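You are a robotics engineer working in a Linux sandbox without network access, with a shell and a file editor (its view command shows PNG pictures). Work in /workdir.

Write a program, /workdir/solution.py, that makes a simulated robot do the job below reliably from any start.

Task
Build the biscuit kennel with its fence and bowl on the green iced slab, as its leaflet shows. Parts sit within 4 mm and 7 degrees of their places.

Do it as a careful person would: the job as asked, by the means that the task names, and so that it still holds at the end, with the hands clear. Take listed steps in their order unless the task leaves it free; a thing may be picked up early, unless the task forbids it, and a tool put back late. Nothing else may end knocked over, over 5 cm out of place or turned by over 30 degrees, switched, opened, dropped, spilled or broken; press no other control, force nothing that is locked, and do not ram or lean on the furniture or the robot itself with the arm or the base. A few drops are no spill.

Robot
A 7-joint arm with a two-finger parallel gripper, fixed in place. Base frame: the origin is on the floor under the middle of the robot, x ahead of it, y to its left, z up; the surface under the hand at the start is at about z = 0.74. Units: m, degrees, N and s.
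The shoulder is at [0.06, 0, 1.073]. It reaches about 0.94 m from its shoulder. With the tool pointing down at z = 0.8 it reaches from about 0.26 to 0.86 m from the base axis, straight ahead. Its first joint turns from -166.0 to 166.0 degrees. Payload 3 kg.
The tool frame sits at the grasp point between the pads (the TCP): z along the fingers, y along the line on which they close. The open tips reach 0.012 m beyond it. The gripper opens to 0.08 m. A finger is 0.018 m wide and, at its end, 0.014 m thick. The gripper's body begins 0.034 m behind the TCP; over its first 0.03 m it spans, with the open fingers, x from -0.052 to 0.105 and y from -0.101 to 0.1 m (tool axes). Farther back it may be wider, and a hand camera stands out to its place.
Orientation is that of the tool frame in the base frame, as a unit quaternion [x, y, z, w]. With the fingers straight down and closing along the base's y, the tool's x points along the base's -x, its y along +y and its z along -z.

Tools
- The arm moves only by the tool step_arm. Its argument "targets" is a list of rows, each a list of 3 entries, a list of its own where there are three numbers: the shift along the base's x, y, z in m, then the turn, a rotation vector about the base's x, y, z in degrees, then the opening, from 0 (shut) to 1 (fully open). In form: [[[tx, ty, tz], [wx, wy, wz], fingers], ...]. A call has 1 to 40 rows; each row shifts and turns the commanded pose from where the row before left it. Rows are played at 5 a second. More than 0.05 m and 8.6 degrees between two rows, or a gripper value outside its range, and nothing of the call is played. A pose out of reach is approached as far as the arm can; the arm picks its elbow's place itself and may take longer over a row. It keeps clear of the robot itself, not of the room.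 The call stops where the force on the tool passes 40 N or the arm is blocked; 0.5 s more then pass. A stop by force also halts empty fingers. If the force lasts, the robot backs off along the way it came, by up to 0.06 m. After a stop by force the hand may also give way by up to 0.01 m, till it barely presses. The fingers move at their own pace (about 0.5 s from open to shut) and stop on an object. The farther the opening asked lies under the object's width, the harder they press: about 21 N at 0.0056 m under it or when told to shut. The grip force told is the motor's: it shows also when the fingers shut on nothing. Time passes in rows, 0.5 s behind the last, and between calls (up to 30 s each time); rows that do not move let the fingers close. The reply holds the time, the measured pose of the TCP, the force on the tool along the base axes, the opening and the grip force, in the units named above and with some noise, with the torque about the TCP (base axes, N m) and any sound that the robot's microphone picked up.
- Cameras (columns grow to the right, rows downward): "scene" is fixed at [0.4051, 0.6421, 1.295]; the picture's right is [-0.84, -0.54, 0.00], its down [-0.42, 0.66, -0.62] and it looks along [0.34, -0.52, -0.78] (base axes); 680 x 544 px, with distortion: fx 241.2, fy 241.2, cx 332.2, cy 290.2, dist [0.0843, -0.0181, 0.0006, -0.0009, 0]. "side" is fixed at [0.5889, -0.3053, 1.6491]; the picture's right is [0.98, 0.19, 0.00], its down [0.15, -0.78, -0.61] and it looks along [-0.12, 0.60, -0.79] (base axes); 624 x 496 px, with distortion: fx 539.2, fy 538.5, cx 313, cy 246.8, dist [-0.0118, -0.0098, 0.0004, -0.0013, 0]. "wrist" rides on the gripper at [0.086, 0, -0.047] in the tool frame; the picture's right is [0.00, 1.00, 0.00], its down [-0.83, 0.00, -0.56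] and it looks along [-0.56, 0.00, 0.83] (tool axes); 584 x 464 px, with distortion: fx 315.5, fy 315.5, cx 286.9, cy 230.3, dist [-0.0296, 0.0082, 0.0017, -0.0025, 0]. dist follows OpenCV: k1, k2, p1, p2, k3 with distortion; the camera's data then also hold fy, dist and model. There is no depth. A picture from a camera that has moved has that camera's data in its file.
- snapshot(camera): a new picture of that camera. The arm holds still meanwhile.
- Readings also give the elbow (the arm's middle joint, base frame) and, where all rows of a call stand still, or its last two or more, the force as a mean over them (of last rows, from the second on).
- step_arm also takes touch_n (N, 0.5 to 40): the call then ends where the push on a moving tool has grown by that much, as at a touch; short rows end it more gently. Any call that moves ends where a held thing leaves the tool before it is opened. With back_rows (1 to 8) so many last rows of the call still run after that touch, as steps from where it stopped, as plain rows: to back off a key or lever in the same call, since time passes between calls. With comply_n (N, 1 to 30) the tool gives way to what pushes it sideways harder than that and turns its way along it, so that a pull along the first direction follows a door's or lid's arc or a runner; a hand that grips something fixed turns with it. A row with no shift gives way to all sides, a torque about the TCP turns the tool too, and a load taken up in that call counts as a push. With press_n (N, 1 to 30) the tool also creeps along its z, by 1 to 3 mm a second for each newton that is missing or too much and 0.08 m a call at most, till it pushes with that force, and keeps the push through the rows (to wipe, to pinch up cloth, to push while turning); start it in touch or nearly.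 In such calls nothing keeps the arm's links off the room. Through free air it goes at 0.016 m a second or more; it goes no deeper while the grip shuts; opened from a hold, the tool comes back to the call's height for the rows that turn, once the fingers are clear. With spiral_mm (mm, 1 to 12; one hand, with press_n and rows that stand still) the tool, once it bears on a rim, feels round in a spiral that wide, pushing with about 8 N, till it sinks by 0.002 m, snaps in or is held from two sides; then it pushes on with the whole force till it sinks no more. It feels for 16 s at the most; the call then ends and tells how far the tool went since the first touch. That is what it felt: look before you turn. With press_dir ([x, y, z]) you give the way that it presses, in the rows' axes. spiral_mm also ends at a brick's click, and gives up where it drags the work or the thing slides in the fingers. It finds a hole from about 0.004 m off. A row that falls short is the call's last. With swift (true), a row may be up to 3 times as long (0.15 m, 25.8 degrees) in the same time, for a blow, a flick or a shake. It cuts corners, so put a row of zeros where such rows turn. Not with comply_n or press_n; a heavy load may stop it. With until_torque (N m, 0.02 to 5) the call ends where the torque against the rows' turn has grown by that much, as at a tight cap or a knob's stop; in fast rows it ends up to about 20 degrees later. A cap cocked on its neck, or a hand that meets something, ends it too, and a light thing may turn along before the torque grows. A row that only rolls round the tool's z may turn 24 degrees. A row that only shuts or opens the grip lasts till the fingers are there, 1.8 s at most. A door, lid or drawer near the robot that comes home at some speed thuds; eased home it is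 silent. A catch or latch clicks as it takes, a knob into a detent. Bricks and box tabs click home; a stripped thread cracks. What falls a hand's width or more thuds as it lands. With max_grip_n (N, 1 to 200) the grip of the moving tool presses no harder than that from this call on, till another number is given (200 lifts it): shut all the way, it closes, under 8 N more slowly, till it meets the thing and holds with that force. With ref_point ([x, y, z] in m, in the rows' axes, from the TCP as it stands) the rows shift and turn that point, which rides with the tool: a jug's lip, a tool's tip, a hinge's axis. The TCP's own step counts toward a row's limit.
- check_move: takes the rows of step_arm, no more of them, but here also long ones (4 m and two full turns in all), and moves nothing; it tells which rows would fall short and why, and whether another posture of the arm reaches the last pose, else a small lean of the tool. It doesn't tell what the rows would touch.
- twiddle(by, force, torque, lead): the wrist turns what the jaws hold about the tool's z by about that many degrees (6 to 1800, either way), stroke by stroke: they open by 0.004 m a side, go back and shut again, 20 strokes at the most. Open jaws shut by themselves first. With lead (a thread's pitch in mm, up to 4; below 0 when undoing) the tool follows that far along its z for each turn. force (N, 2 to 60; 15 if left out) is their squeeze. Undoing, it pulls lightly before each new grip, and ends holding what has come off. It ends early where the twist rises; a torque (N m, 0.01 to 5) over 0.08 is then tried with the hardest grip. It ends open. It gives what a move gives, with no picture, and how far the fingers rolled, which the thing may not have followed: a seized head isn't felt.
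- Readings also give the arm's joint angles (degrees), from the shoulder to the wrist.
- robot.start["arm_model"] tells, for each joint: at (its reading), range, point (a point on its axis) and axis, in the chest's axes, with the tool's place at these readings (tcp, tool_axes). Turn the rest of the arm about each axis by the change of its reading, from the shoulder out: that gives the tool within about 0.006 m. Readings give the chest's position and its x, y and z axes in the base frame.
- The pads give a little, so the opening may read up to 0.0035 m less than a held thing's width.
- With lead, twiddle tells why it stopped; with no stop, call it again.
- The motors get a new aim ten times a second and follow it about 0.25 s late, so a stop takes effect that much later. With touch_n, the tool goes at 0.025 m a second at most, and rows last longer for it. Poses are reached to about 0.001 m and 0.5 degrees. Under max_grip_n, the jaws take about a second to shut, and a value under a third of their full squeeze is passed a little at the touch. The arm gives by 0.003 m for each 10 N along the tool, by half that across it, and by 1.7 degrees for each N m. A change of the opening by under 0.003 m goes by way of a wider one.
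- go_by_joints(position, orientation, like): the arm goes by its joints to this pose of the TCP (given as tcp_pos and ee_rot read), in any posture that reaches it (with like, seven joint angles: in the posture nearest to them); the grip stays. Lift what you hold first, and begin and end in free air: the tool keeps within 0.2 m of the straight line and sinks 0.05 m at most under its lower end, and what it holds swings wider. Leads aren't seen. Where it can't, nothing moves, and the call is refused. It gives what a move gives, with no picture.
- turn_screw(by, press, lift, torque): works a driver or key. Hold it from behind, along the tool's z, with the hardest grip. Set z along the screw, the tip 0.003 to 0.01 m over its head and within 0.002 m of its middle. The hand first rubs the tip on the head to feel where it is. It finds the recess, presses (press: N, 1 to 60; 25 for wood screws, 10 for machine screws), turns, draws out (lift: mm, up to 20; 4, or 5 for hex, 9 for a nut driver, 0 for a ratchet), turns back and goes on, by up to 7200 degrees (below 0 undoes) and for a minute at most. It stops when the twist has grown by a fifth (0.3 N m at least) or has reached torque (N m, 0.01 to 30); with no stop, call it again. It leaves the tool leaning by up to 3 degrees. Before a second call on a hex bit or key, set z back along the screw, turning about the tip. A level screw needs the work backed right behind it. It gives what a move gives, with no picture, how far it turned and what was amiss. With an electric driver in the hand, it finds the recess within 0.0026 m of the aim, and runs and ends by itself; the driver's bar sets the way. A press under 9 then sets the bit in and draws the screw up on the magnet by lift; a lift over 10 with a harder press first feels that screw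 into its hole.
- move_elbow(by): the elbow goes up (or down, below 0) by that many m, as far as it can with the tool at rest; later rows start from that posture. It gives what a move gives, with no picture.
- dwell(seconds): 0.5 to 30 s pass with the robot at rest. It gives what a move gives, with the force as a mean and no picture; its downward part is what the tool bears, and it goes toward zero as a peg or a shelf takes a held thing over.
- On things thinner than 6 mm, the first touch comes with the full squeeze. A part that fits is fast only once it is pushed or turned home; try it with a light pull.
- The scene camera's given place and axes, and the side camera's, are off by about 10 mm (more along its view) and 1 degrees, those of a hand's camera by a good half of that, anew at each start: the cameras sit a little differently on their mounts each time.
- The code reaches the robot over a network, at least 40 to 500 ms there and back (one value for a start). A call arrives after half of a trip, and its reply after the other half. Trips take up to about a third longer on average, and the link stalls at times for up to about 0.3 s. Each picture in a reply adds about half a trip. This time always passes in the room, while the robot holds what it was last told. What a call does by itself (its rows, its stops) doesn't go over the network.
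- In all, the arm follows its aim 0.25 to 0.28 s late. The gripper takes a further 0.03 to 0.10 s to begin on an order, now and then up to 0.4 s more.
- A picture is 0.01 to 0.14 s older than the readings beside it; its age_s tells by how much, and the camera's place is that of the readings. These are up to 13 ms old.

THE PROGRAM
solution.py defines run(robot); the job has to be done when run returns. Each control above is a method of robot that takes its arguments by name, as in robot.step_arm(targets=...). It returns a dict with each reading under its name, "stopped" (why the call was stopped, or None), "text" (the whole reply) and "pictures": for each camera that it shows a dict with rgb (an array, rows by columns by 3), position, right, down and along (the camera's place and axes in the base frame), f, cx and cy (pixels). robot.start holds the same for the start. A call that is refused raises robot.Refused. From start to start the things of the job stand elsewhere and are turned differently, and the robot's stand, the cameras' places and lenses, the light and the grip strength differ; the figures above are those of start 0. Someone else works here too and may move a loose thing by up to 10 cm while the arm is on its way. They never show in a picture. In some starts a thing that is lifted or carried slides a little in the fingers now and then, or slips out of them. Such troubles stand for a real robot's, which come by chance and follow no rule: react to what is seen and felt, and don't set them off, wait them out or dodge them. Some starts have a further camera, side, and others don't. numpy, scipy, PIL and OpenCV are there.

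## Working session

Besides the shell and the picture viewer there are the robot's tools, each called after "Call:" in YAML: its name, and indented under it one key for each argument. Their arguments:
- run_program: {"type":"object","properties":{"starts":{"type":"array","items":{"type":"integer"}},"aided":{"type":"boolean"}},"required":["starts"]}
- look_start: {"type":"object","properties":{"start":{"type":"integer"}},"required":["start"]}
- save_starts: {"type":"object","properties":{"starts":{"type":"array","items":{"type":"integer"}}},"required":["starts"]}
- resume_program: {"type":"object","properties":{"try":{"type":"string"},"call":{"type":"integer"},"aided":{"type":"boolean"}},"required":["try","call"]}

Start 0 reads:
clock: 0.0
tcp_pos: [0.3581, 0.3275, 1.0816]
ee_rot: [0.0, 1.0, 0.0, 0.0]
wrist_force: [0.4, -0.4, 0.9]
wrist_torque: [0.0, 0.01, 0.01]
opening: 0.08
grip_force: 0.1
joint angles: [47.7, -18.5, 0.0, 137.0, 0.0, 61.6, 47.7]
elbow: [0.0472, -0.0177, 1.3997]
chest position: [-0.0002, -0.0, 1.073]
chest axes: [[1.0, 0.0, 0.0], [0.0, 1.0, 0.0], [0.0, 0.0, 1.0]]
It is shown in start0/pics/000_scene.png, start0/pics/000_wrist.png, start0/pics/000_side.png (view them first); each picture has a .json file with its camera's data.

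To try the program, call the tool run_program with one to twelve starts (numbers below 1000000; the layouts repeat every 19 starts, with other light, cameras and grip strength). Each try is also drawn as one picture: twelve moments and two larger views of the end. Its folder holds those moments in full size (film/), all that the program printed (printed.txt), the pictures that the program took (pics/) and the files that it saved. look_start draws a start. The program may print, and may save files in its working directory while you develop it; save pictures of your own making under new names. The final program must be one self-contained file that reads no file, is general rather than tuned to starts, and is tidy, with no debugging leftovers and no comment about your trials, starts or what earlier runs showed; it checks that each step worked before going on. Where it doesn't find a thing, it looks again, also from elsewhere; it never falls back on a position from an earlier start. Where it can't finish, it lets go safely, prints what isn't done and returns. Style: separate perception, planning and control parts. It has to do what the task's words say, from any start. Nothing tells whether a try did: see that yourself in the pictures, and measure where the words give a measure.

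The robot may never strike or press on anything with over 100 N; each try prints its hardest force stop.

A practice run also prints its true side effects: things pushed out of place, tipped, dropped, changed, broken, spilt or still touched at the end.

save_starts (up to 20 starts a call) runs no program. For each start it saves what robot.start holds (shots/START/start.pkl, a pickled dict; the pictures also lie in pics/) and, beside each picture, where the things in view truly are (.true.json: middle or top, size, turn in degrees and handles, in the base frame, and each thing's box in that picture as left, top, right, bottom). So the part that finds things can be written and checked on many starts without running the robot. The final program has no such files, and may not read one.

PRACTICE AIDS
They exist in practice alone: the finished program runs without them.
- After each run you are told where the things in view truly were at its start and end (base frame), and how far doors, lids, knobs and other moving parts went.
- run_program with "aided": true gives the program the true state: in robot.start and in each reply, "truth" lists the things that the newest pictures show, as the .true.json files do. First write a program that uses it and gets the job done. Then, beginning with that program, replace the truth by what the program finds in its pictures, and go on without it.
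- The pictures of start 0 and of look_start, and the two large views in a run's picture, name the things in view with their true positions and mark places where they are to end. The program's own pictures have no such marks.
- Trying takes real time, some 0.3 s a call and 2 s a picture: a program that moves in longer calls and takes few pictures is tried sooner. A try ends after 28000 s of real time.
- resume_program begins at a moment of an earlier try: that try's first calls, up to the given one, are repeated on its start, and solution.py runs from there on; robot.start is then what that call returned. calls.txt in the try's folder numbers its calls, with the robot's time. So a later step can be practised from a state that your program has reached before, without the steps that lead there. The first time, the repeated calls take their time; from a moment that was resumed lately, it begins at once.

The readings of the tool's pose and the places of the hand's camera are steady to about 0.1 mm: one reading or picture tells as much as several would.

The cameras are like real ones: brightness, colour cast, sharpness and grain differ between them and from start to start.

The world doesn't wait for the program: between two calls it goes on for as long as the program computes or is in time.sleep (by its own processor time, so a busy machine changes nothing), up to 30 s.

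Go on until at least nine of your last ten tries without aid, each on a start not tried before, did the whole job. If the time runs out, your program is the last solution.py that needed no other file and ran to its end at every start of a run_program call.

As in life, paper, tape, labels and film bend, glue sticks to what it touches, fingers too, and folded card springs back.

```bash
cd /workdir; ls -laR . | head -50; cat start0/pics/*.json; nproc; free -g; python3 -V; python3 -c "import cv2, scipy, numpy; print(cv2.__version__, scipy.__version__, numpy.__version__)"
```

```text
.:
total 16
drwxr-xr-x  4 agent agent 4096 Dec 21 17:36 .
drwxr-xr-x 22 root  root  4096 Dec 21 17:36 ..
drwxr-xr-x  2 agent agent 4096 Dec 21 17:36 pics
drwxr-xr-x  3 agent agent 4096 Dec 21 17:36 start0

./pics:
total 8
drwxr-xr-x 2 agent agent 4096 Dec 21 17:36 .
drwxr-xr-x 4 agent agent 4096 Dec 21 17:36 ..

./start0:
total 12
drwxr-xr-x 3 agent agent 4096 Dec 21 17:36 .
drwxr-xr-x 4 agent agent 4096 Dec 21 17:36 ..
drwxr-xr-x 2 agent agent 4096 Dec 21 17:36 pics

./start0/pics:
total 1480
drwxr-xr-x 2 agent agent   4096 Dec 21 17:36 .
drwxr-xr-x 3 agent agent   4096 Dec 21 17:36 ..
-rw-r--r-- 1 agent agent    277 Jan  1  1970 000_scene.json
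-rw-r--r-- 1 agent agent 551700 Jan  1  1970 000_scene.png
-rw-r--r-- 1 agent agent    276 Jan  1  1970 000_side.json
-rw-r--r-- 1 agent agent 513862 Jan  1  1970 000_side.png
-rw-r--r-- 1 agent agent    274 Jan  1  1970 000_wrist.json
-rw-r--r-- 1 agent agent 422951 Jan  1  1970 000_wrist.png
{"position": [0.4051, 0.6421, 1.295], "right": [-0.8396, -0.5433, 0.0], "down": [-0.4243, 0.6558, -0.6244], "along": [0.3392, -0.5242, -0.7811], "f": 241.2, "cx": 332.2, "cy": 290.2, "fy": 241.2, "dist": [0.0843, -0.0181, 0.0006, -0.0009, 0], "model": "radial", "age_s": 0.094}{"position": [0.5889, -0.3053, 1.6491], "right": [0.9812, 0.193, 0.0], "down": [0.1525, -0.7752, -0.613], "along": [-0.1183, 0.6015, -0.7901], "f": 539.2, "cx": 313.0, "cy": 246.8, "fy": 538.5, "dist": [-0.0118, -0.0098, 0.0004, -0.0013, 0], "model": "radial", "age_s": 0.085}{"position": [0.2726, 0.3275, 1.1293], "right": [-0.0001, 1.0, 0.0003], "down": [0.8269, 0.0001, 0.5624], "along": [0.5624, 0.0003, -0.8269], "f": 315.5, "cx": 286.9, "cy": 230.3, "fy": 315.5, "dist": [-0.0296, 0.0082, 0.0017, -0.0025, 0], "model": "radial", "age_s": 0.029}2
               total        used        free      shared  buff/cache   available
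Mem:               3           0           3           0           0           3
Swap:              0           0           0
Python 3.13.15
4.12.0 1.16.1 2.3.5
```

View /workdir/start0/pics/000_scene.png

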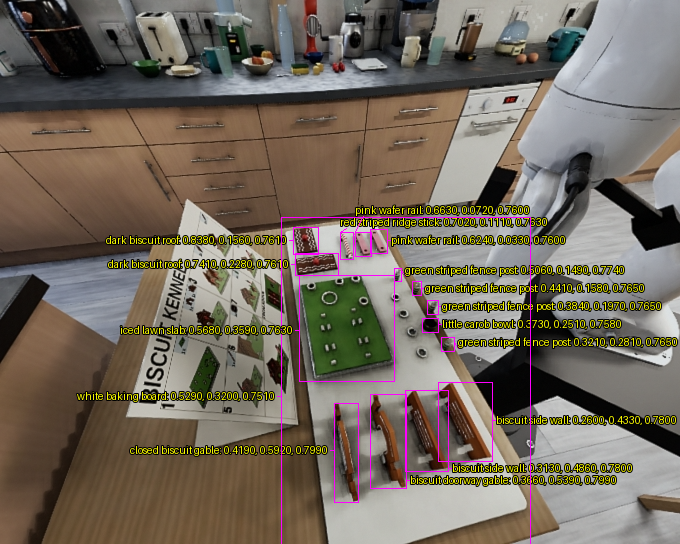

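View /workdir/start0/pics/000_wrist.png

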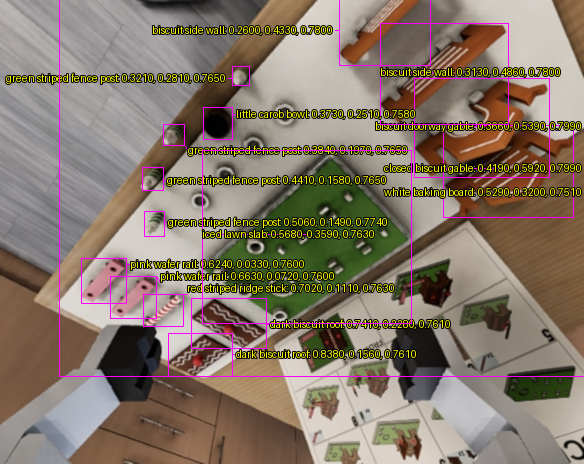

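View /workdir/start0/pics/000_side.png

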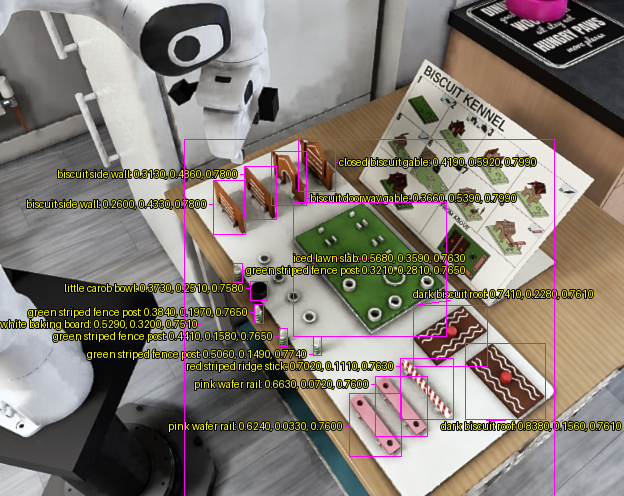

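Call:
save_starts:
  starts: [0,1,2,3,4,5,6,7,8,9,10,11,12,13,14,15,16,17,18]

```text
shots/0: start.pkl, pics/000_scene.true.json, pics/000_wrist.true.json, pics/000_side.true.json
shots/1: start.pkl, pics/000_scene.true.json, pics/000_wrist.true.json, pics/000_side.true.json
shots/2: start.pkl, pics/000_scene.true.json, pics/000_wrist.true.json, pics/000_side.true.json
shots/3: start.pkl, pics/000_scene.true.json, pics/000_wrist.true.json, pics/000_side.true.json
shots/4: start.pkl, pics/000_scene.true.json, pics/000_wrist.true.json, pics/000_side.true.json
shots/5: start.pkl, pics/000_scene.true.json, pics/000_wrist.true.json, pics/000_side.true.json
shots/6: start.pkl, pics/000_scene.true.json, pics/000_wrist.true.json, pics/000_side.true.json
shots/7: start.pkl, pics/000_scene.true.json, pics/000_wrist.true.json, pics/000_side.true.json
shots/8: start.pkl, pics/000_scene.true.json, pics/000_wrist.true.json, pics/000_side.true.json
shots/9: start.pkl, pics/000_scene.true.json, pics/000_wrist.true.json, pics/000_side.true.json
shots/10: start.pkl, pics/000_scene.true.json, pics/000_wrist.true.json, pics/000_side.true.json
shots/11: start.pkl, pics/000_scene.true.json, pics/000_wrist.true.json, pics/000_side.true.json
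shots/12: start.pkl, pics/000_scene.true.json, pics/000_wrist.true.json, pics/000_side.true.json
shots/13: start.pkl, pics/000_scene.true.json, pics/000_wrist.true.json, pics/000_side.true.json
shots/14: start.pkl, pics/000_scene.true.json, pics/000_wrist.true.json, pics/000_side.true.json
shots/15: start.pkl, pics/000_scene.true.json, pics/000_wrist.true.json, pics/000_side.true.json
shots/16: start.pkl, pics/000_scene.true.json, pics/000_wrist.true.json, pics/000_side.true.json
shots/17: start.pkl, pics/000_scene.true.json, pics/000_wrist.true.json, pics/000_side.true.json
shots/18: start.pkl, pics/000_scene.true.json, pics/000_wrist.true.json, pics/000_side.true.json
```

```bash
cd /workdir; ls -R shots/0; cat shots/0/pics/000_scene.true.json; echo; python3 -c "
import pickle
d=pickle.load(open('shots/0/start.pkl','rb'))
for k,v in d.items():
    if k=='pictures':
        for c,p in v.items(): print(c,{a:(b if a!='rgb' else b.shape) for a,b in p.items()})
    else: print(k,v)
"
```

```text
shots/0:
pics
start.pkl

shots/0/pics:
000_scene.json
000_scene.png
000_scene.true.json
000_side.json
000_side.png
000_side.true.json
000_wrist.json
000_wrist.png
000_wrist.true.json
{"time_s": 0.0, "things": [{"name": "closed biscuit gable", "centre": [0.419, 0.592, 0.799], "size": [0.134, 0.008, 0.1], "yaw": -45.0, "tilt": 0, "foot_top_z": [0.749, 0.849], "box": [334, 403, 358, 502]}, {"name": "biscuit doorway gable", "centre": [0.366, 0.539, 0.799], "size": [0.134, 0.008, 0.1], "yaw": -45.0, "tilt": 0, "foot_top_z": [0.749, 0.849], "box": [370, 394, 406, 488]}, {"name": "biscuit side wall", "centre": [0.313, 0.486, 0.78], "size": [0.116, 0.008, 0.062], "yaw": -45.0, "tilt": 0, "foot_top_z": [0.749, 0.811], "box": [405, 390, 448, 471]}, {"name": "biscuit side wall", "centre": [0.26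, 0.433, 0.78], "size": [0.116, 0.008, 0.062], "yaw": -45.0, "tilt": 0, "foot_top_z": [0.749, 0.811], "box": [438, 382, 492, 461]}, {"name": "dark biscuit roof", "centre": [0.741, 0.228, 0.761], "size": [0.066, 0.124, 0.024], "yaw": -45.0, "tilt": 0, "foot_top_z": [0.749, 0.773], "box": [295, 253, 338, 275]}, {"name": "dark biscuit roof", "centre": [0.838, 0.156, 0.761], "size": [0.066, 0.124, 0.024], "yaw": -134.0, "tilt": 0, "foot_top_z": [0.749, 0.773], "box": [293, 227, 318, 254]}, {"name": "red striped ridge stick", "centre": [0.702, 0.111, 0.763], "size": [0.012, 0.012, 0.124], "yaw": 45.0, "tilt": 90, "foot_top_z": [0.756, 0.769], "box": [340, 232, 353, 259]}, {"name": "green striped fence post", "centre": [0.384, 0.197, 0.765], "size": [0.014, 0.014, 0.05], "yaw": 127.0, "tilt": 0, "foot_top_z": [0.74, 0.79], "box": [427, 300, 438, 314]}, {"name": "green striped fence post", "centre": [0.321, 0.281, 0.765], "size": [0.014, 0.014, 0.05], "yaw": -143.0, "tilt": 0, "foot_top_z": [0.74, 0.79], "box": [441, 337, 454, 351]}, {"name": "green striped fence post", "centre": [0.506, 0.149, 0.774], "size": [0.014, 0.014, 0.05], "yaw": 91.0, "tilt": 0, "foot_top_z": [0.749, 0.799], "box": [394, 268, 401, 281]}, {"name": "green striped fence post", "centre": [0.441, 0.158, 0.765], "size": [0.014, 0.014, 0.05], "yaw": -148.0, "tilt": 0, "foot_top_z": [0.74, 0.79], "box": [412, 281, 421, 295]}, {"name": "pink wafer rail", "centre": [0.663, 0.072, 0.76], "size": [0.108, 0.022, 0.008], "yaw": -45.0, "tilt": 0, "foot_top_z": [0.756, 0.764], "box": [355, 232, 371, 256]}, {"name": "pink wafer rail", "centre": [0.624, 0.033, 0.76], "size": [0.108, 0.022, 0.008], "yaw": -45.0, "tilt": 0, "foot_top_z": [0.756, 0.764], "box": [370, 229, 387, 253]}, {"name": "little carob bowl", "centre":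 [0.373, 0.251, 0.758], "size": [0.032, 0.032, 0.019], "yaw": -179.0, "tilt": 0, "foot_top_z": [0.749, 0.768], "box": [422, 318, 438, 332]}, {"name": "white baking board", "centre": [0.529, 0.32, 0.751], "size": [0.8, 0.33, 0.022], "yaw": -45.0, "tilt": 0, "foot_top_z": [0.74, 0.762], "box": [281, 217, 530, 571]}, {"name": "iced lawn slab", "centre": [0.568, 0.359, 0.763], "size": [0.27, 0.185, 0.029], "yaw": -45.0, "tilt": 0, "foot_top_z": [0.749, 0.778], "box": [299, 275, 394, 381]}]}
stopped None
text clock: 0.0
tcp_pos: [0.3581, 0.3275, 1.0816]
ee_rot: [0.0, 1.0, 0.0, 0.0]
wrist_force: [0.4, -0.4, 0.9]
wrist_torque: [0.0, 0.01, 0.01]
opening: 0.08
grip_force: 0.1
joint angles: [47.7, -18.5, 0.0, 137.0, 0.0, 61.6, 47.7]
elbow: [0.0472, -0.0177, 1.3997]
chest position: [-0.0002, -0.0, 1.073]
chest axes: [[1.0, 0.0, 0.0], [0.0, 1.0, 0.0], [0.0, 0.0, 1.0]]
clock 0.0
tcp_pos [0.3581, 0.3275, 1.0816]
ee_rot [0.0, 1.0, 0.0, 0.0]
wrist_force [0.4, -0.4, 0.9]
wrist_torque [0.0, 0.01, 0.01]
opening 0.08
grip_force 0.1
joint angles [47.7, -18.5, 0.0, 137.0, 0.0, 61.6, 47.7]
elbow [0.0472, -0.0177, 1.3997]
chest position [-0.0002, -0.0, 1.073]
chest axes [[1.0, 0.0, 0.0], [0.0, 1.0, 0.0], [0.0, 0.0, 1.0]]
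scene {'position': array([0.4051, 0.6421, 1.295 ]), 'right': array([-0.8396, -0.5433,  0.    ]), 'down': array([-0.4243,  0.6558, -0.6244]), 'along': array([ 0.3392, -0.5242, -0.7811]), 'f': 241.2, 'cx': 332.2, 'cy': 290.2, 'fy': 241.2, 'dist': array([ 0.0843, -0.0181,  0.0006, -0.0009,  0.    ]), 'model': 'radial', 'age_s': 0.094, 'rgb': (544, 680, 3)}
wrist {'position': array([0.2726, 0.3275, 1.1293]), 'right': array([-1.e-04,  1.e+00,  3.e-04]), 'down': array([8.269e-01, 1.000e-04, 5.624e-01]), 'along': array([ 5.624e-01,  3.000e-04, -8.269e-01]), 'f': 315.5, 'cx': 286.9, 'cy': 230.3, 'fy': 315.5, 'dist': array([-0.0296,  0.0082,  0.0017, -0.0025,  0.    ]), 'model': 'radial', 'age_s': 0.029, 'rgb': (464, 584, 3)}
side {'position': array([ 0.5889, -0.3053,  1.6491]), 'right': array([0.9812, 0.193 , 0.    ]), 'down': array([ 0.1525, -0.7752, -0.613 ]), 'along': array([-0.1183,  0.6015, -0.7901]), 'f': 539.2, 'cx': 313.0, 'cy': 246.8, 'fy': 538.5, 'dist': array([-0.0118, -0.0098,  0.0004, -0.0013,  0.    ]), 'model': 'radial', 'age_s': 0.085, 'rgb': (496, 624, 3)}
arm_model {'at': [47.67, -18.53, 0.03, 136.95, 0.01, 61.58, 47.7], 'range': [[-164.0, 164.0], [-99.0, 99.0], [-164.0, 164.0], [6.0, 174.0], [-164.0, 164.0], [-33.0, 179.0], [-209.0, 119.0]], 'point': [[0.06, 0.0, 0.0], [0.06, 0.0, 0.0], [-0.0076, -0.0743, 0.2996], [0.045, -0.0164, 0.3258], [0.2987, 0.2624, 0.2156], [0.2987, 0.2624, 0.2156], [0.358, 0.3275, 0.1086]], 'axis': [[0.0, 0.0, 1.0], [-0.7393, 0.6734, 0.0], [-0.214, -0.235, 0.9481], [-0.7397, 0.673, -0.0002], [0.5919, 0.6505, -0.4759], [-0.7396, 0.673, -0.0001], [0.0001, 0.0, -1.0]], 'slides': [False, False, False, False, False, False, False], 'tcp': [0.358, 0.3275, 0.0086], 'tool_axes': [[-1.0, 0.0, -0.0001], [-0.0001, 1.0, 0.0], [0.0001, 0.0, -1.0]]}
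```

```bash
cd /workdir; mkdir -p dev; cat > dev/ov.py <<'E'
import pickle, json, numpy as np, cv2
for s in range(19):
    d=pickle.load(open(f'shots/{s}/start.pkl','rb'))
    th={}
    for c in d['pictures']:
        for t in json.load(open(f'shots/{s}/pics/000_{c}.true.json'))['things']:
            th[(t['name'],tuple(t['centre']))]=t
    print('---',s,d['tcp_pos'],d['ee_rot'],list(d['pictures']),d['pictures']['scene']['position'],d['chest position'])
    for t in th.values(): print('  ',t['name'],t['centre'],t['size'],t['yaw'],t['tilt'],t['foot_top_z'])
E
python3 dev/ov.py | head -130; python3 dev/ov.py | grep -E "^---|board|slab"
```

```text
--- 0 [0.3581, 0.3275, 1.0816] [0.0, 1.0, 0.0, 0.0] ['scene', 'wrist', 'side'] [0.4051 0.6421 1.295 ] [-0.0002, -0.0, 1.073]
   closed biscuit gable [0.419, 0.592, 0.799] [0.134, 0.008, 0.1] -45.0 0 [0.749, 0.849]
   biscuit doorway gable [0.366, 0.539, 0.799] [0.134, 0.008, 0.1] -45.0 0 [0.749, 0.849]
   biscuit side wall [0.313, 0.486, 0.78] [0.116, 0.008, 0.062] -45.0 0 [0.749, 0.811]
   biscuit side wall [0.26, 0.433, 0.78] [0.116, 0.008, 0.062] -45.0 0 [0.749, 0.811]
   dark biscuit roof [0.741, 0.228, 0.761] [0.066, 0.124, 0.024] -45.0 0 [0.749, 0.773]
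   dark biscuit roof [0.838, 0.156, 0.761] [0.066, 0.124, 0.024] -134.0 0 [0.749, 0.773]
   red striped ridge stick [0.702, 0.111, 0.763] [0.012, 0.012, 0.124] 45.0 90 [0.756, 0.769]
   green striped fence post [0.384, 0.197, 0.765] [0.014, 0.014, 0.05] 127.0 0 [0.74, 0.79]
   green striped fence post [0.321, 0.281, 0.765] [0.014, 0.014, 0.05] -143.0 0 [0.74, 0.79]
   green striped fence post [0.506, 0.149, 0.774] [0.014, 0.014, 0.05] 91.0 0 [0.749, 0.799]
   green striped fence post [0.441, 0.158, 0.765] [0.014, 0.014, 0.05] -148.0 0 [0.74, 0.79]
   pink wafer rail [0.663, 0.072, 0.76] [0.108, 0.022, 0.008] -45.0 0 [0.756, 0.764]
   pink wafer rail [0.624, 0.033, 0.76] [0.108, 0.022, 0.008] -45.0 0 [0.756, 0.764]
   little carob bowl [0.373, 0.251, 0.758] [0.032, 0.032, 0.019] -179.0 0 [0.749, 0.768]
   white baking board [0.529, 0.32, 0.751] [0.8, 0.33, 0.022] -45.0 0 [0.74, 0.762]
   iced lawn slab [0.568, 0.359, 0.763] [0.27, 0.185, 0.029] -45.0 0 [0.749, 0.778]
--- 1 [0.4543, 0.0528, 1.0302] [0.0, 1.0, 0.0, 0.0] ['scene', 'wrist', 'side'] [0.0616 0.4999 1.2972] [-0.0001, -0.0001, 1.0729]
   closed biscuit gable [0.454, 0.557, 0.799] [0.134, 0.008, 0.1] -45.0 0 [0.749, 0.849]
   biscuit doorway gable [0.401, 0.504, 0.799] [0.134, 0.008, 0.1] -45.0 0 [0.749, 0.849]
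   biscuit side wall [0.348, 0.451, 0.78] [0.116, 0.008, 0.062] -45.0 0 [0.749, 0.811]
   biscuit side wall [0.295, 0.398, 0.78] [0.116, 0.008, 0.062] -45.0 0 [0.749, 0.811]
   dark biscuit roof [0.776, 0.193, 0.761] [0.066, 0.124, 0.024] -45.0 0 [0.749, 0.773]
   dark biscuit roof [0.851, 0.118, 0.761] [0.066, 0.124, 0.024] -45.0 0 [0.749, 0.773]
   red striped ridge stick [0.737, 0.076, 0.763] [0.012, 0.012, 0.124] 45.0 90 [0.756, 0.769]
   green striped fence post [0.583, 0.07, 0.774] [0.014, 0.014, 0.05] -40.0 0 [0.749, 0.799]
   green striped fence post [0.417, 0.424, 0.774] [0.014, 0.014, 0.05] 151.0 0 [0.749, 0.799]
   green striped fence post [0.491, 0.09, 0.765] [0.014, 0.014, 0.05] -81.0 0 [0.74, 0.79]
   green striped fence post [0.452, 0.289, 0.774] [0.014, 0.014, 0.05] 88.0 0 [0.749, 0.799]
   pink wafer rail [0.699, 0.037, 0.76] [0.108, 0.022, 0.008] -45.0 0 [0.756, 0.764]
   pink wafer rail [0.66, -0.002, 0.76] [0.108, 0.022, 0.008] -45.0 0 [0.756, 0.764]
   little carob bowl [0.406, 0.183, 0.75] [0.032, 0.032, 0.019] 107.0 0 [0.74, 0.759]
   white baking board [0.564, 0.284, 0.751] [0.8, 0.33, 0.022] -45.0 0 [0.74, 0.762]
   iced lawn slab [0.603, 0.323, 0.763] [0.27, 0.185, 0.029] -45.0 0 [0.749, 0.778]
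--- 2 [0.5517, 0.0243, 1.0213] [0.0, 1.0, 0.0, 0.0] ['scene', 'wrist', 'side'] [0.059  0.6442 1.2962] [-0.0001, -0.0001, 1.073]
   closed biscuit gable [0.454, 0.698, 0.799] [0.134, 0.008, 0.1] -45.0 0 [0.749, 0.849]
   biscuit doorway gable [0.401, 0.645, 0.799] [0.134, 0.008, 0.1] -45.0 0 [0.749, 0.849]
   biscuit side wall [0.348, 0.592, 0.78] [0.116, 0.008, 0.062] -45.0 0 [0.749, 0.811]
   biscuit side wall [0.295, 0.539, 0.78] [0.116, 0.008, 0.062] -45.0 0 [0.749, 0.811]
   dark biscuit roof [0.776, 0.334, 0.761] [0.066, 0.124, 0.024] -45.0 0 [0.749, 0.773]
   dark biscuit roof [0.87, 0.22, 0.761] [0.066, 0.124, 0.024] 91.0 0 [0.749, 0.773]
   red striped ridge stick [0.737, 0.217, 0.763] [0.012, 0.012, 0.124] 45.0 90 [0.756, 0.769]
   green striped fence post [0.43, 0.313, 0.765] [0.014, 0.014, 0.05] -135.0 0 [0.74, 0.79]
   green striped fence post [0.179, 0.555, 0.765] [0.014, 0.014, 0.05] 140.0 0 [0.74, 0.79]
   green striped fence post [0.643, 0.246, 0.774] [0.014, 0.014, 0.05] -176.0 0 [0.749, 0.799]
   green striped fence post [0.295, 0.501, 0.774] [0.014, 0.014, 0.05] 127.0 0 [0.749, 0.799]
   pink wafer rail [0.699, 0.178, 0.76] [0.108, 0.022, 0.008] -45.0 0 [0.756, 0.764]
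   pink wafer rail [0.66, 0.14, 0.76] [0.108, 0.022, 0.008] -45.0 0 [0.756, 0.764]
   little carob bowl [0.503, 0.267, 0.758] [0.032, 0.032, 0.019] 7.0 0 [0.749, 0.768]
--- 3 [0.4918, -0.0797, 1.0969] [0.0, 1.0, 0.0, 0.0] ['scene', 'wrist', 'side'] [0.4053 0.6425 1.4548] [0.0002, 0.0, 1.0729]
   closed biscuit gable [0.454, 0.557, 0.799] [0.134, 0.008, 0.1] -45.0 0 [0.749, 0.849]
   biscuit doorway gable [0.401, 0.504, 0.799] [0.134, 0.008, 0.1] -45.0 0 [0.749, 0.849]
   biscuit side wall [0.348, 0.451, 0.78] [0.116, 0.008, 0.062] -45.0 0 [0.749, 0.811]
   biscuit side wall [0.295, 0.398, 0.78] [0.116, 0.008, 0.062] -45.0 0 [0.749, 0.811]
   dark biscuit roof [0.776, 0.193, 0.761] [0.066, 0.124, 0.024] -45.0 0 [0.749, 0.773]
   dark biscuit roof [0.841, 0.094, 0.761] [0.066, 0.124, 0.024] 145.0 0 [0.749, 0.773]
   red striped ridge stick [0.737, 0.076, 0.763] [0.012, 0.012, 0.124] 45.0 90 [0.756, 0.769]
   green striped fence post [0.507, 0.472, 0.774] [0.014, 0.014, 0.05] 48.0 0 [0.749, 0.799]
   green striped fence post [0.439, 0.155, 0.765] [0.014, 0.014, 0.05] 159.0 0 [0.74, 0.79]
   green striped fence post [0.459, 0.121, 0.765] [0.014, 0.014, 0.05] -119.0 0 [0.74, 0.79]
   green striped fence post [0.337, 0.287, 0.774] [0.014, 0.014, 0.05] 161.0 0 [0.749, 0.799]
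   pink wafer rail [0.699, 0.037, 0.76] [0.108, 0.022, 0.008] -45.0 0 [0.756, 0.764]
   pink wafer rail [0.66, -0.002, 0.76] [0.108, 0.022, 0.008] -45.0 0 [0.756, 0.764]
   little carob bowl [0.573, 0.084, 0.758] [0.032, 0.032, 0.019] -98.0 0 [0.749, 0.768]
--- 4 [0.3696, 0.3143, 1.0504] [0.0, 1.0, 0.0, 0.0] ['scene', 'wrist', 'side'] [0.3983 0.6415 1.2945] [-0.0002, 0.0, 1.073]
   closed biscuit gable [0.525, 0.627, 0.799] [0.134, 0.008, 0.1] -45.0 0 [0.749, 0.849]
   biscuit doorway gable [0.472, 0.574, 0.799] [0.134, 0.008, 0.1] -45.0 0 [0.749, 0.849]
   biscuit side wall [0.419, 0.521, 0.78] [0.116, 0.008, 0.062] -45.0 0 [0.749, 0.811]
   biscuit side wall [0.366, 0.468, 0.78] [0.116, 0.008, 0.062] -45.0 0 [0.749, 0.811]
   dark biscuit roof [0.847, 0.263, 0.761] [0.066, 0.124, 0.024] -45.0 0 [0.749, 0.773]
   dark biscuit roof [0.921, 0.189, 0.761] [0.066, 0.124, 0.024] -45.0 0 [0.749, 0.773]
   red striped ridge stick [0.808, 0.146, 0.763] [0.012, 0.012, 0.124] 45.0 90 [0.756, 0.769]
   green striped fence post [0.582, 0.196, 0.774] [0.014, 0.014, 0.05] 165.0 0 [0.749, 0.799]
   green striped fence post [0.634, 0.24, 0.774] [0.014, 0.014, 0.05] -134.0 0 [0.749, 0.799]
   green striped fence post [0.503, 0.612, 0.774] [0.014, 0.014, 0.05] -103.0 0 [0.749, 0.799]
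   green striped fence post [0.791, 0.288, 0.774] [0.014, 0.014, 0.05] -156.0 0 [0.749, 0.799]
   pink wafer rail [0.769, 0.107, 0.76] [0.108, 0.022, 0.008] -45.0 0 [0.756, 0.764]
   pink wafer rail [0.73, 0.069, 0.76] [0.108, 0.022, 0.008] -45.0 0 [0.756, 0.764]
   little carob bowl [0.665, 0.15, 0.758] [0.032, 0.032, 0.019] 84.0 0 [0.749, 0.768]
   white baking board [0.635, 0.355, 0.751] [0.8, 0.33, 0.022] -45.0 0 [0.74, 0.762]
   iced lawn slab [0.674, 0.394, 0.763] [0.27, 0.185, 0.029] -45.0 0 [0.749, 0.778]
--- 5 [0.1592, 0.4681, 1.0426] [0.0, 1.0, 0.0, 0.0] ['scene', 'wrist', 'side'] [ 0.403  -0.4874  1.299 ] [0.0002, 0.0, 1.073]
   closed biscuit gable [0.525, 0.627, 0.799] [0.134, 0.008, 0.1] -45.0 0 [0.749, 0.849]
   biscuit doorway gable [0.472, 0.574, 0.799] [0.134, 0.008, 0.1] -45.0 0 [0.749, 0.849]
   biscuit side wall [0.419, 0.521, 0.78] [0.116, 0.008, 0.062] -45.0 0 [0.749, 0.811]
   biscuit side wall [0.366, 0.468, 0.78] [0.116, 0.008, 0.062] -45.0 0 [0.749, 0.811]
   dark biscuit roof [0.847, 0.263, 0.761] [0.066, 0.124, 0.024] -45.0 0 [0.749, 0.773]
   dark biscuit roof [0.921, 0.189, 0.761] [0.066, 0.124, 0.024] -45.0 0 [0.749, 0.773]
   red striped ridge stick [0.808, 0.146, 0.763] [0.012, 0.012, 0.124] 45.0 90 [0.756, 0.769]
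   green striped fence post [0.398, 0.384, 0.774] [0.014, 0.014, 0.05] 140.0 0 [0.749, 0.799]
   green striped fence post [0.654, 0.209, 0.774] [0.014, 0.014, 0.05] -162.0 0 [0.749, 0.799]
   green striped fence post [0.54, 0.342, 0.774] [0.014, 0.014, 0.05] -112.0 0 [0.749, 0.799]
   green striped fence post [0.662, 0.113, 0.774] [0.014, 0.014, 0.05] 24.0 0 [0.749, 0.799]
   pink wafer rail [0.769, 0.107, 0.76] [0.108, 0.022, 0.008] -45.0 0 [0.756, 0.764]
   pink wafer rail [0.73, 0.069, 0.76] [0.108, 0.022, 0.008] -45.0 0 [0.756, 0.764]
   little carob bowl [0.469, 0.303, 0.758] [0.032, 0.032, 0.019] 169.0 0 [0.749, 0.768]
--- 6 [0.2438, 0.3762, 1.0662] [0.0, 1.0, 0.0, 0.0] ['scene', 'wrist', 'side'] [0.4005 0.6447 1.2927] [-0.0001, -0.0001, 1.0729]
   closed biscuit gable [0.348, 0.663, 0.799] [0.134, 0.008, 0.1] -45.0 0 [0.749, 0.849]
   biscuit doorway gable [0.295, 0.61, 0.799] [0.134, 0.008, 0.1] -45.0 0 [0.749, 0.849]
   biscuit side wall [0.242, 0.557, 0.78] [0.116, 0.008, 0.062] -45.0 0 [0.749, 0.811]
   biscuit side wall [0.189, 0.504, 0.78] [0.116, 0.008, 0.062] -45.0 0 [0.749, 0.811]
   dark biscuit roof [0.67, 0.299, 0.761] [0.066, 0.124, 0.024] -45.0 0 [0.749, 0.773]
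   dark biscuit roof [0.737, 0.125, 0.761] [0.066, 0.124, 0.024] -45.0 0 [0.749, 0.773]
   red striped ridge stick [0.631, 0.182, 0.763] [0.012, 0.012, 0.124] 45.0 90 [0.756, 0.769]
   green striped fence post [0.339, 0.312, 0.774] [0.014, 0.014, 0.05] -45.0 0 [0.749, 0.799]
   green striped fence post [0.279, 0.353, 0.774] [0.014, 0.014, 0.05] -69.0 0 [0.749, 0.799]
   green striped fence post [0.467, 0.195, 0.774] [0.014, 0.014, 0.05] 143.0 0 [0.749, 0.799]
   green striped fence post [0.467, 0.258, 0.774] [0.014, 0.014, 0.05] -32.0 0 [0.749, 0.799]
   pink wafer rail [0.592, 0.143, 0.76] [0.108, 0.022, 0.008] -45.0 0 [0.756, 0.764]
   pink wafer rail [0.554, 0.104, 0.76] [0.108, 0.022, 0.008] -45.0 0 [0.756, 0.764]
   little carob bowl [0.665, 0.051, 0.758] [0.032, 0.032, 0.019] 120.0 0 [0.749, 0.768]
   white baking board [0.458, 0.391, 0.751] [0.8, 0.33, 0.022] -45.0 0 [0.74, 0.762]
   iced lawn slab [0.497, 0.429, 0.763] [0.27, 0.185, 0.029] -45.0 0 [0.749, 0.778]
--- 7 [0.4094, 0.2604, 1.0592] [0.0, 1.0, 0.0, 0.0] ['scene', 'wrist', 'side'] [ 0.4002 -0.6387  1.2969] [0.0001, 0.0, 1.0729]
   closed biscuit gable [0.525, 0.557, 0.799] [0.134, 0.008, 0.1] -45.0 0 [0.749, 0.849]
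   biscuit doorway gable [0.472, 0.504, 0.799] [0.134, 0.008, 0.1] -45.0 0 [0.749, 0.849]
   biscuit side wall [0.419, 0.451, 0.78] [0.116, 0.008, 0.062] -45.0 0 [0.749, 0.811]
   biscuit side wall [0.366, 0.398, 0.78] [0.116, 0.008, 0.062] -45.0 0 [0.749, 0.811]
   dark biscuit roof [0.847, 0.193, 0.761] [0.066, 0.124, 0.024] -45.0 0 [0.749, 0.773]
   dark biscuit roof [0.946, 0.043, 0.761] [0.066, 0.124, 0.024] -40.0 0 [0.749, 0.773]
   red striped ridge stick [0.808, 0.076, 0.763] [0.012, 0.012, 0.124] 45.0 90 [0.756, 0.769]
   green striped fence post [0.416, 0.279, 0.774] [0.014, 0.014, 0.05] 70.0 0 [0.749, 0.799]
   green striped fence post [0.341, 0.473, 0.774] [0.014, 0.014, 0.05] 167.0 0 [0.749, 0.799]
   green striped fence post [0.433, 0.322, 0.774] [0.014, 0.014, 0.05] -38.0 0 [0.749, 0.799]
   green striped fence post [0.358, 0.359, 0.774] [0.014, 0.014, 0.05] -68.0 0 [0.749, 0.799]
   pink wafer rail [0.769, 0.037, 0.76] [0.108, 0.022, 0.008] -45.0 0 [0.756, 0.764]
   pink wafer rail [0.73, -0.002, 0.76] [0.108, 0.022, 0.008] -45.0 0 [0.756, 0.764]
   little carob bowl [0.478, 0.193, 0.755] [0.032, 0.032, 0.019] 29.0 24 [0.738, 0.771]
   white baking board [0.635, 0.285, 0.751] [0.8, 0.33, 0.022] -45.0 0 [0.74, 0.762]
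   iced lawn slab [0.674, 0.323, 0.763] [0.27, 0.185, 0.029] -45.0 0 [0.749, 0.778]
--- 0 [0.3581, 0.3275, 1.0816] [0.0, 1.0, 0.0, 0.0] ['scene', 'wrist', 'side'] [0.4051 0.6421 1.295 ] [-0.0002, -0.0, 1.073]
   white baking board [0.529, 0.32, 0.751] [0.8, 0.33, 0.022] -45.0 0 [0.74, 0.762]
   iced lawn slab [0.568, 0.359, 0.763] [0.27, 0.185, 0.029] -45.0 0 [0.749, 0.778]
--- 1 [0.4543, 0.0528, 1.0302] [0.0, 1.0, 0.0, 0.0] ['scene', 'wrist', 'side'] [0.0616 0.4999 1.2972] [-0.0001, -0.0001, 1.0729]
   white baking board [0.564, 0.284, 0.751] [0.8, 0.33, 0.022] -45.0 0 [0.74, 0.762]
   iced lawn slab [0.603, 0.323, 0.763] [0.27, 0.185, 0.029] -45.0 0 [0.749, 0.778]
--- 2 [0.5517, 0.0243, 1.0213] [0.0, 1.0, 0.0, 0.0] ['scene', 'wrist', 'side'] [0.059  0.6442 1.2962] [-0.0001, -0.0001, 1.073]
--- 3 [0.4918, -0.0797, 1.0969] [0.0, 1.0, 0.0, 0.0] ['scene', 'wrist', 'side'] [0.4053 0.6425 1.4548] [0.0002, 0.0, 1.0729]
--- 4 [0.3696, 0.3143, 1.0504] [0.0, 1.0, 0.0, 0.0] ['scene', 'wrist', 'side'] [0.3983 0.6415 1.2945] [-0.0002, 0.0, 1.073]
   white baking board [0.635, 0.355, 0.751] [0.8, 0.33, 0.022] -45.0 0 [0.74, 0.762]
   iced lawn slab [0.674, 0.394, 0.763] [0.27, 0.185, 0.029] -45.0 0 [0.749, 0.778]
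--- 5 [0.1592, 0.4681, 1.0426] [0.0, 1.0, 0.0, 0.0] ['scene', 'wrist', 'side'] [ 0.403  -0.4874  1.299 ] [0.0002, 0.0, 1.073]
--- 6 [0.2438, 0.3762, 1.0662] [0.0, 1.0, 0.0, 0.0] ['scene', 'wrist', 'side'] [0.4005 0.6447 1.2927] [-0.0001, -0.0001, 1.0729]
   white baking board [0.458, 0.391, 0.751] [0.8, 0.33, 0.022] -45.0 0 [0.74, 0.762]
   iced lawn slab [0.497, 0.429, 0.763] [0.27, 0.185, 0.029] -45.0 0 [0.749, 0.778]
--- 7 [0.4094, 0.2604, 1.0592] [0.0, 1.0, 0.0, 0.0] ['scene', 'wrist', 'side'] [ 0.4002 -0.6387  1.2969] [0.0001, 0.0, 1.0729]
   white baking board [0.635, 0.285, 0.751] [0.8, 0.33, 0.022] -45.0 0 [0.74, 0.762]
   iced lawn slab [0.674, 0.323, 0.763] [0.27, 0.185, 0.029] -45.0 0 [0.749, 0.778]
--- 8 [0.3961, 0.0945, 1.0146] [-0.001, 1.0, 0.0, 0.0] ['scene', 'wrist', 'side'] [0.0585 0.4948 1.2955] [0.0001, -0.0003, 1.073]
   white baking board [0.493, 0.355, 0.751] [0.8, 0.33, 0.022] -45.0 0 [0.74, 0.762]
   iced lawn slab [0.532, 0.394, 0.763] [0.27, 0.185, 0.029] -45.0 0 [0.749, 0.778]
--- 9 [0.1757, 0.4389, 1.0231] [0.0, 1.0, 0.0, 0.0] ['scene', 'wrist', 'side'] [ 0.2266 -0.6388  1.4592] [-0.0001, -0.0001, 1.073]
--- 10 [0.1467, 0.4485, 1.008] [0.0, 1.0, 0.0, 0.0] ['scene', 'wrist', 'side'] [0.225  0.4995 1.4526] [-0.0, 0.0001, 1.073]
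--- 11 [0.4995, 0.2101, 1.0464] [0.0, 1.0, 0.0, 0.0] ['scene', 'wrist', 'side'] [0.0605 0.5024 1.2962] [0.0001, -0.0001, 1.0731]
   white baking board [0.494, 0.426, 0.751] [0.8, 0.33, 0.022] -45.0 0 [0.74, 0.762]
   iced lawn slab [0.532, 0.465, 0.763] [0.27, 0.185, 0.029] -45.0 0 [0.749, 0.778]
--- 12 [0.4766, 0.0892, 1.0409] [0.0, 1.0, 0.0, 0.0] ['scene', 'wrist', 'side'] [0.2274 0.4962 1.4542] [0.0, 0.0001, 1.0731]
   white baking board [0.6, 0.39, 0.751] [0.8, 0.33, 0.022] -45.0 0 [0.74, 0.762]
--- 13 [0.0858, 0.5216, 1.0255] [0.0, 1.0, 0.0, 0.0] ['scene', 'wrist', 'side'] [ 0.3994 -0.4879  1.4578] [0.0001, -0.0, 1.0731]
--- 14 [0.092, 0.5253, 1.0749] [-0.001, 1.0, 0.0, 0.0] ['scene', 'wrist', 'side'] [ 0.2278 -0.4914  1.4572] [-0.0001, 0.0002, 1.0729]
--- 15 [0.4313, 0.0513, 1.005] [0.0, 1.0, 0.0, 0.0] ['scene', 'wrist', 'side'] [0.059  0.4988 1.4548] [0.0, -0.0, 1.0729]
   white baking board [0.494, 0.355, 0.751] [0.8, 0.33, 0.022] -45.0 0 [0.74, 0.762]
   iced lawn slab [0.532, 0.394, 0.763] [0.27, 0.185, 0.029] -45.0 0 [0.749, 0.778]
--- 16 [0.4832, 0.0096, 1.04] [0.0, 1.0, 0.0, 0.0] ['scene', 'wrist', 'side'] [0.0607 0.4984 1.2963] [0.0, -0.0, 1.0729]
--- 17 [0.3665, 0.318, 1.0719] [0.0, 1.0, 0.0, 0.0] ['scene', 'wrist', 'side'] [0.2275 0.5023 1.4539] [-0.0001, -0.0, 1.0732]
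   white baking board [0.635, 0.426, 0.751] [0.8, 0.33, 0.022] -45.0 0 [0.74, 0.762]
--- 18 [0.1495, 0.4616, 1.0095] [0.0, 1.0, 0.0, 0.0] ['scene', 'wrist', 'side'] [ 0.4019 -0.4887  1.457 ] [0.0, -0.0002, 1.073]Traceback (most recent call last):
  File "/workdir/dev/ov.py", line 9, in <module>
    for t in th.values(): print('  ',t['name'],t['centre'],t['size'],t['yaw'],t['tilt'],t['foot_top_z'])
                          ~~~~~^^^^^^^^^^^^^^^^^^^^^^^^^^^^^^^^^^^^^^^^^^^^^^^^^^^^^^^^^^^^^^^^^^^^^^^^^
BrokenPipeError: [Errno 32] Broken pipe
```

```bash
cd /workdir; python3 -c "
import cv2
im=cv2.imread('shots/0/pics/000_side.png'); c=im[50:496,170:624]; cv2.imwrite('dev/a.png',cv2.resize(c,None,fx=3,fy=3,interpolation=cv2.INTER_CUBIC))"
```

```text
(no output)
```

View /workdir/dev/a.png

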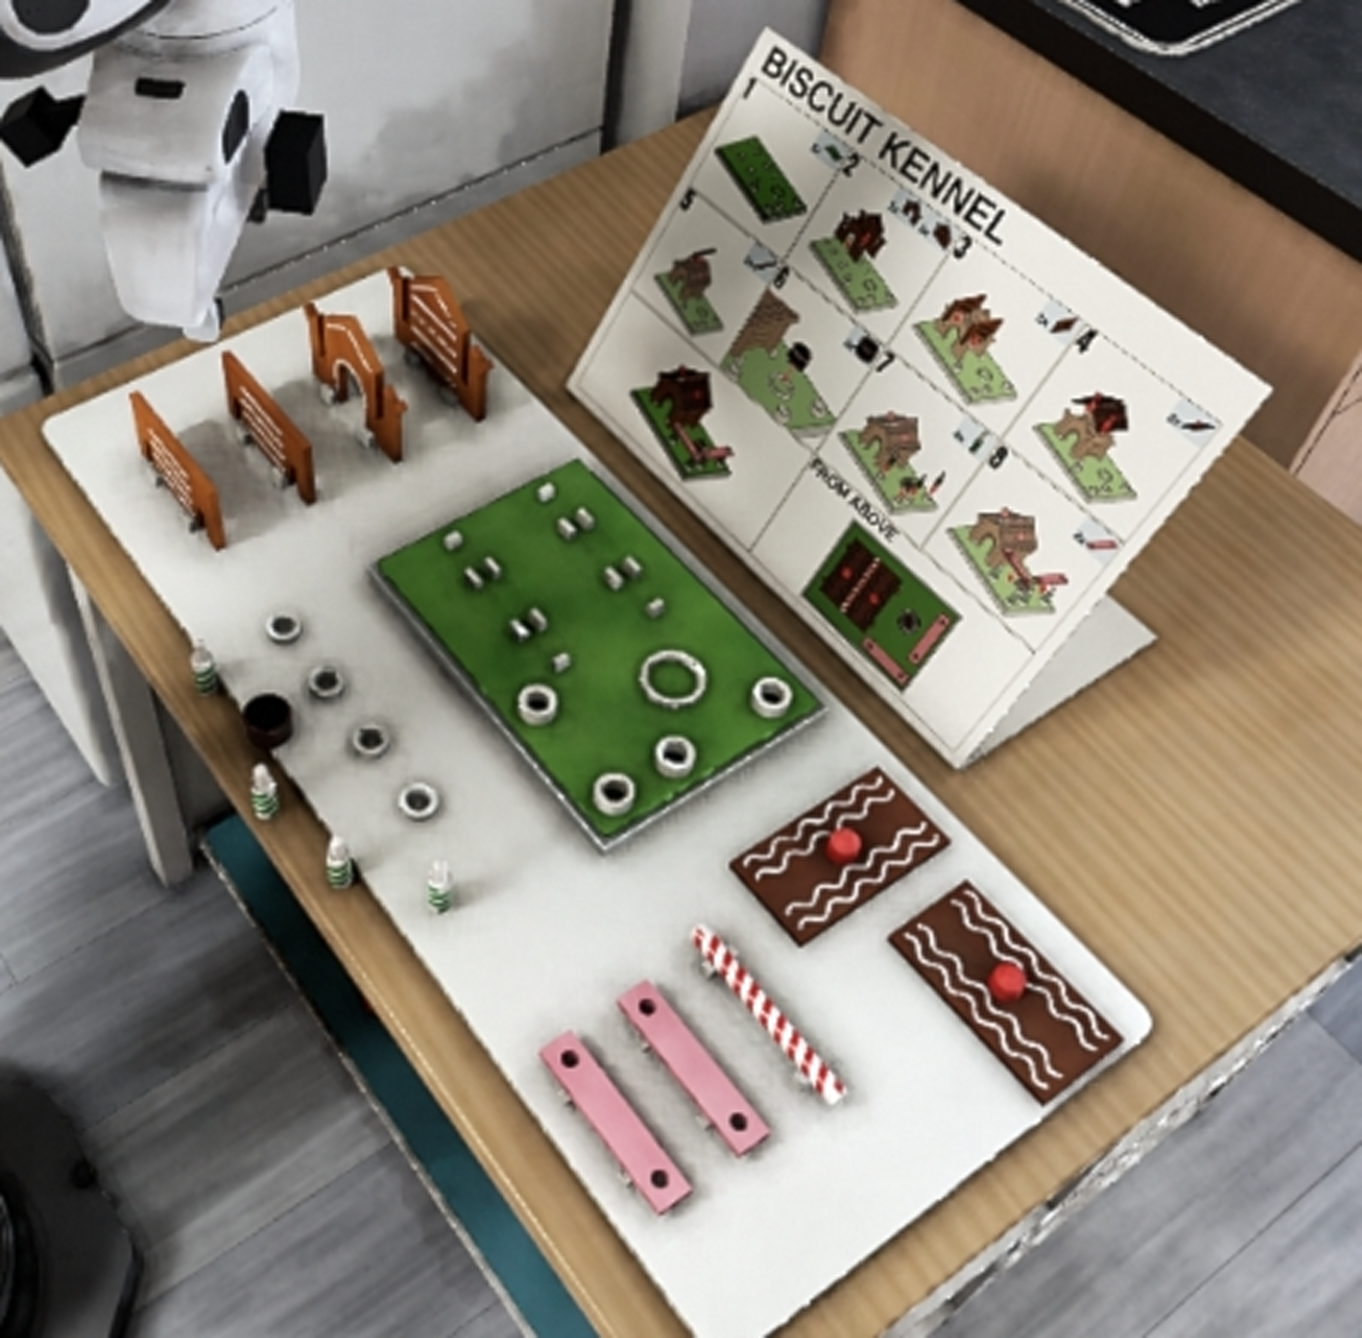

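```bash
cd /workdir; cat > dev/ov.py <<'E'
import pickle, json, numpy as np, cv2
for s in range(19):
    d=pickle.load(open(f'shots/{s}/start.pkl','rb'))
    th={}
    for c in d['pictures']:
        for t in json.load(open(f'shots/{s}/pics/000_{c}.true.json'))['things']:
            th[(t['name'],tuple(t['centre']))]=t
    g=[t for t in th.values() if t['name'].startswith('closed')][0]
    a=np.radians(g['yaw']); R=np.array([[np.cos(a),-np.sin(a)],[np.sin(a),np.cos(a)]])
    org=np.array(g['centre'][:2])-R@np.array([-0.270,0.1145])
    print('---',s,'org',org.round(3),g['yaw'],'sh',d['arm_model']['point'][0],len(th))
    out=[]
    for t in th.values():
        p=R.T@(np.array(t['centre'][:2])-org)*1000
        n=t['name'].split()[-1]
        if s>0 and n in('board','slab'): continue
        if s>0 and n in ('gable','wall','rail','stick') :
            key=(n,round(p[0]),round(p[1]))
            if any(k[0]==n and abs(k[1]-p[0])<2.5 and abs(k[2]-p[1])<2.5 for k in ref) and t['yaw'] in (-45,45): continue
        out.append((n,round(p[0]),round(p[1]),round(t['foot_top_z'][0]*1000),round(t['yaw']-g['yaw']) if n not in('post','bowl') else '',t['tilt'] or ''))
    if s==0: ref=out
    print('   ',' | '.join(' '.join(map(str,o)) for o in out))
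E
python3 dev/ov.py
python3 - <<'E'
import cv2, numpy as np
ims=[cv2.resize(cv2.imread(f'/workdir/shots/{s}/pics/000_scene.png'),(480,384)) for s in range(1,13)]
cv2.imwrite('/workdir/dev/a.png',np.vstack([np.hstack(ims[i*4:i*4+4]) for i in range(3)]))
E
```

```text
--- 0 org [0.529 0.32 ] -45.0 sh [0.06, 0.0, 0.0] 16
    gable -270 114 749 0  | gable -270 40 749 0  | wall -270 -35 749 0  | wall -270 -110 749 0  | roof 215 85 749 0  | roof 335 102 749 -89  | stick 270 -26 756 90 90 | post -15 -190 740   | post -119 -175 740   | post 105 -137 749   | post 52 -177 740   | rail 270 -81 756 0  | rail 270 -136 756 0  | bowl -61 -159 749   | board 0 0 740 0  | slab 0 55 749 0 
--- 1 org [0.564 0.285] -45.0 sh [0.06, 0.0, 0.0] 16
    roof 215 85 749 0  | roof 321 85 749 0  | post 166 -139 749   | post -202 -6 749   | post 86 -190 740   | post -82 -76 749   | bowl -39 -184 740  
--- 2 org [0.564 0.426] -45.0 sh [0.06, 0.0, 0.0] 14
    roof 215 85 749 0  | roof 362 71 749 136  | post -15 -175 740   | post -363 -181 740   | post 183 -71 749   | post -243 -137 749   | bowl 69 -156 749  
--- 3 org [0.564 0.285] -45.0 sh [0.06, 0.0, 0.0] 14
    roof 215 85 749 0  | roof 331 61 749 190  | post -172 92 749   | post 4 -180 740   | post 42 -190 740   | post -162 -159 749   | bowl 149 -136 749  
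--- 4 org [0.635 0.355] -45.0 sh [0.06, 0.0, 0.0] 16
    roof 215 85 749 0  | roof 320 85 749 0  | post 75 -150 749   | post 81 -82 749   | post -275 88 749   | post 158 63 749   | bowl 166 -124 749  
--- 5 org [0.635 0.355] -45.0 sh [0.06, 0.0, 0.0] 14
    roof 215 85 749 0  | roof 320 85 749 0  | post -188 -147 749   | post 117 -90 749   | post -58 -76 749   | post 190 -152 749   | bowl -80 -154 749  
--- 6 org [0.458 0.391] -45.0 sh [0.06, 0.0, 0.0] 16
    roof 215 85 749 0  | roof 385 9 749 0  | post -28 -140 749   | post -100 -153 749   | post 145 -132 749   | post 101 -88 749   | bowl 387 -94 749  
--- 7 org [0.635 0.285] -45.0 sh [0.06, 0.0, 0.0] 16
    roof 215 85 749 0  | roof 391 49 749 5  | post -150 -159 749   | post -341 -75 749   | post -169 -117 749   | post -248 -144 749   | bowl -46 -176 738  24
--- 8 org [0.494 0.355] -45.0 sh [0.06, 0.0, 0.0] 16
    roof 215 85 749 0  | roof 320 85 749 0  | post -182 -60 749   | post -278 -153 749   | post -82 -161 749   | post -180 -112 749   | bowl 12 -111 750  
--- 9 org [0.6   0.249] -45.0 sh [0.06, 0.0, 0.0] 14
    roof 215 85 749 0  | roof 334 62 749 -3  | post 3 -105 749   | post -254 -163 749   | post -196 -65 749   | post 86 -103 749   | bowl 380 -39 749  
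--- 10 org [0.6   0.461] -45.0 sh [0.06, 0.0, 0.0] 14
    roof 215 85 749 0  | roof 358 40 749 76  | post -295 -175 740   | post -87 -189 740   | post -28 -149 749   | post 156 -125 749   | bowl 96 -161 749  
--- 11 org [0.494 0.426] -45.0 sh [0.06, 0.0, 0.0] 16
    roof 215 85 749 0  | roof 320 85 749 0  | post -80 -156 749   | post -284 -143 749   | post -219 66 749   | post 156 74 749   | bowl -189 -176 737  24
--- 12 org [0.6   0.391] -45.0 sh [0.06, 0.0, 0.0] 15
    roof 216 84 749 0  | roof 337 69 749 -9  | post 27 -85 749   | post -248 -63 749   | post 306 -192 740   | post 36 -173 740   | bowl 136 -163 749  
--- 13 org [0.565 0.426] -45.0 sh [0.06, 0.0, 0.0] 14
    roof 214 84 749 0  | roof 352 78 749 120  | post -193 67 749   | post -220 9 749   | post -161 -7 749   | post 52 -188 740   | bowl 155 -141 749  
--- 14 org [0.529 0.391] -45.0 sh [0.06, 0.0, 0.0] 14
    roof 215 85 749 0  | roof 385 49 749 183  | post -281 -1 749   | post -131 -131 749   | post -209 -139 749   | post 96 -71 749   | bowl 159 -70 749  
--- 15 org [0.494 0.355] -45.0 sh [0.06, 0.0, 0.0] 16
    roof 215 85 749 0  | roof 394 33 749 181  | post -262 -175 740   | post 209 -189 740   | post 16 -78 749   | post -307 -76 749   | bowl 171 -96 749  
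--- 16 org [0.565 0.426] -45.0 sh [0.06, 0.0, 0.0] 14
    roof 214 84 749 0  | roof 320 85 749 0  | post -76 -59 749   | post -177 11 749   | post -294 -76 749   | post 170 -52 749   | bowl 159 -150 749  
--- 17 org [0.635 0.426] -45.0 sh [0.06, 0.0, 0.0] 15
    roof 215 85 749 0  | roof 335 59 749 -57  | post -172 76 749   | post -315 -70 749   | post -276 73 749   | post 350 -64 749   | bowl -58 -154 749  
--- 18 org [0.6  0.32] -45.0 sh [0.06, 0.0, 0.0] 14
    roof 215 85 749 0  | roof 320 84 749 0  | post -361 50 749   | post -189 -15 749   | post -305 -187 740   | post -208 69 749   | bowl 25 -182 740  
```

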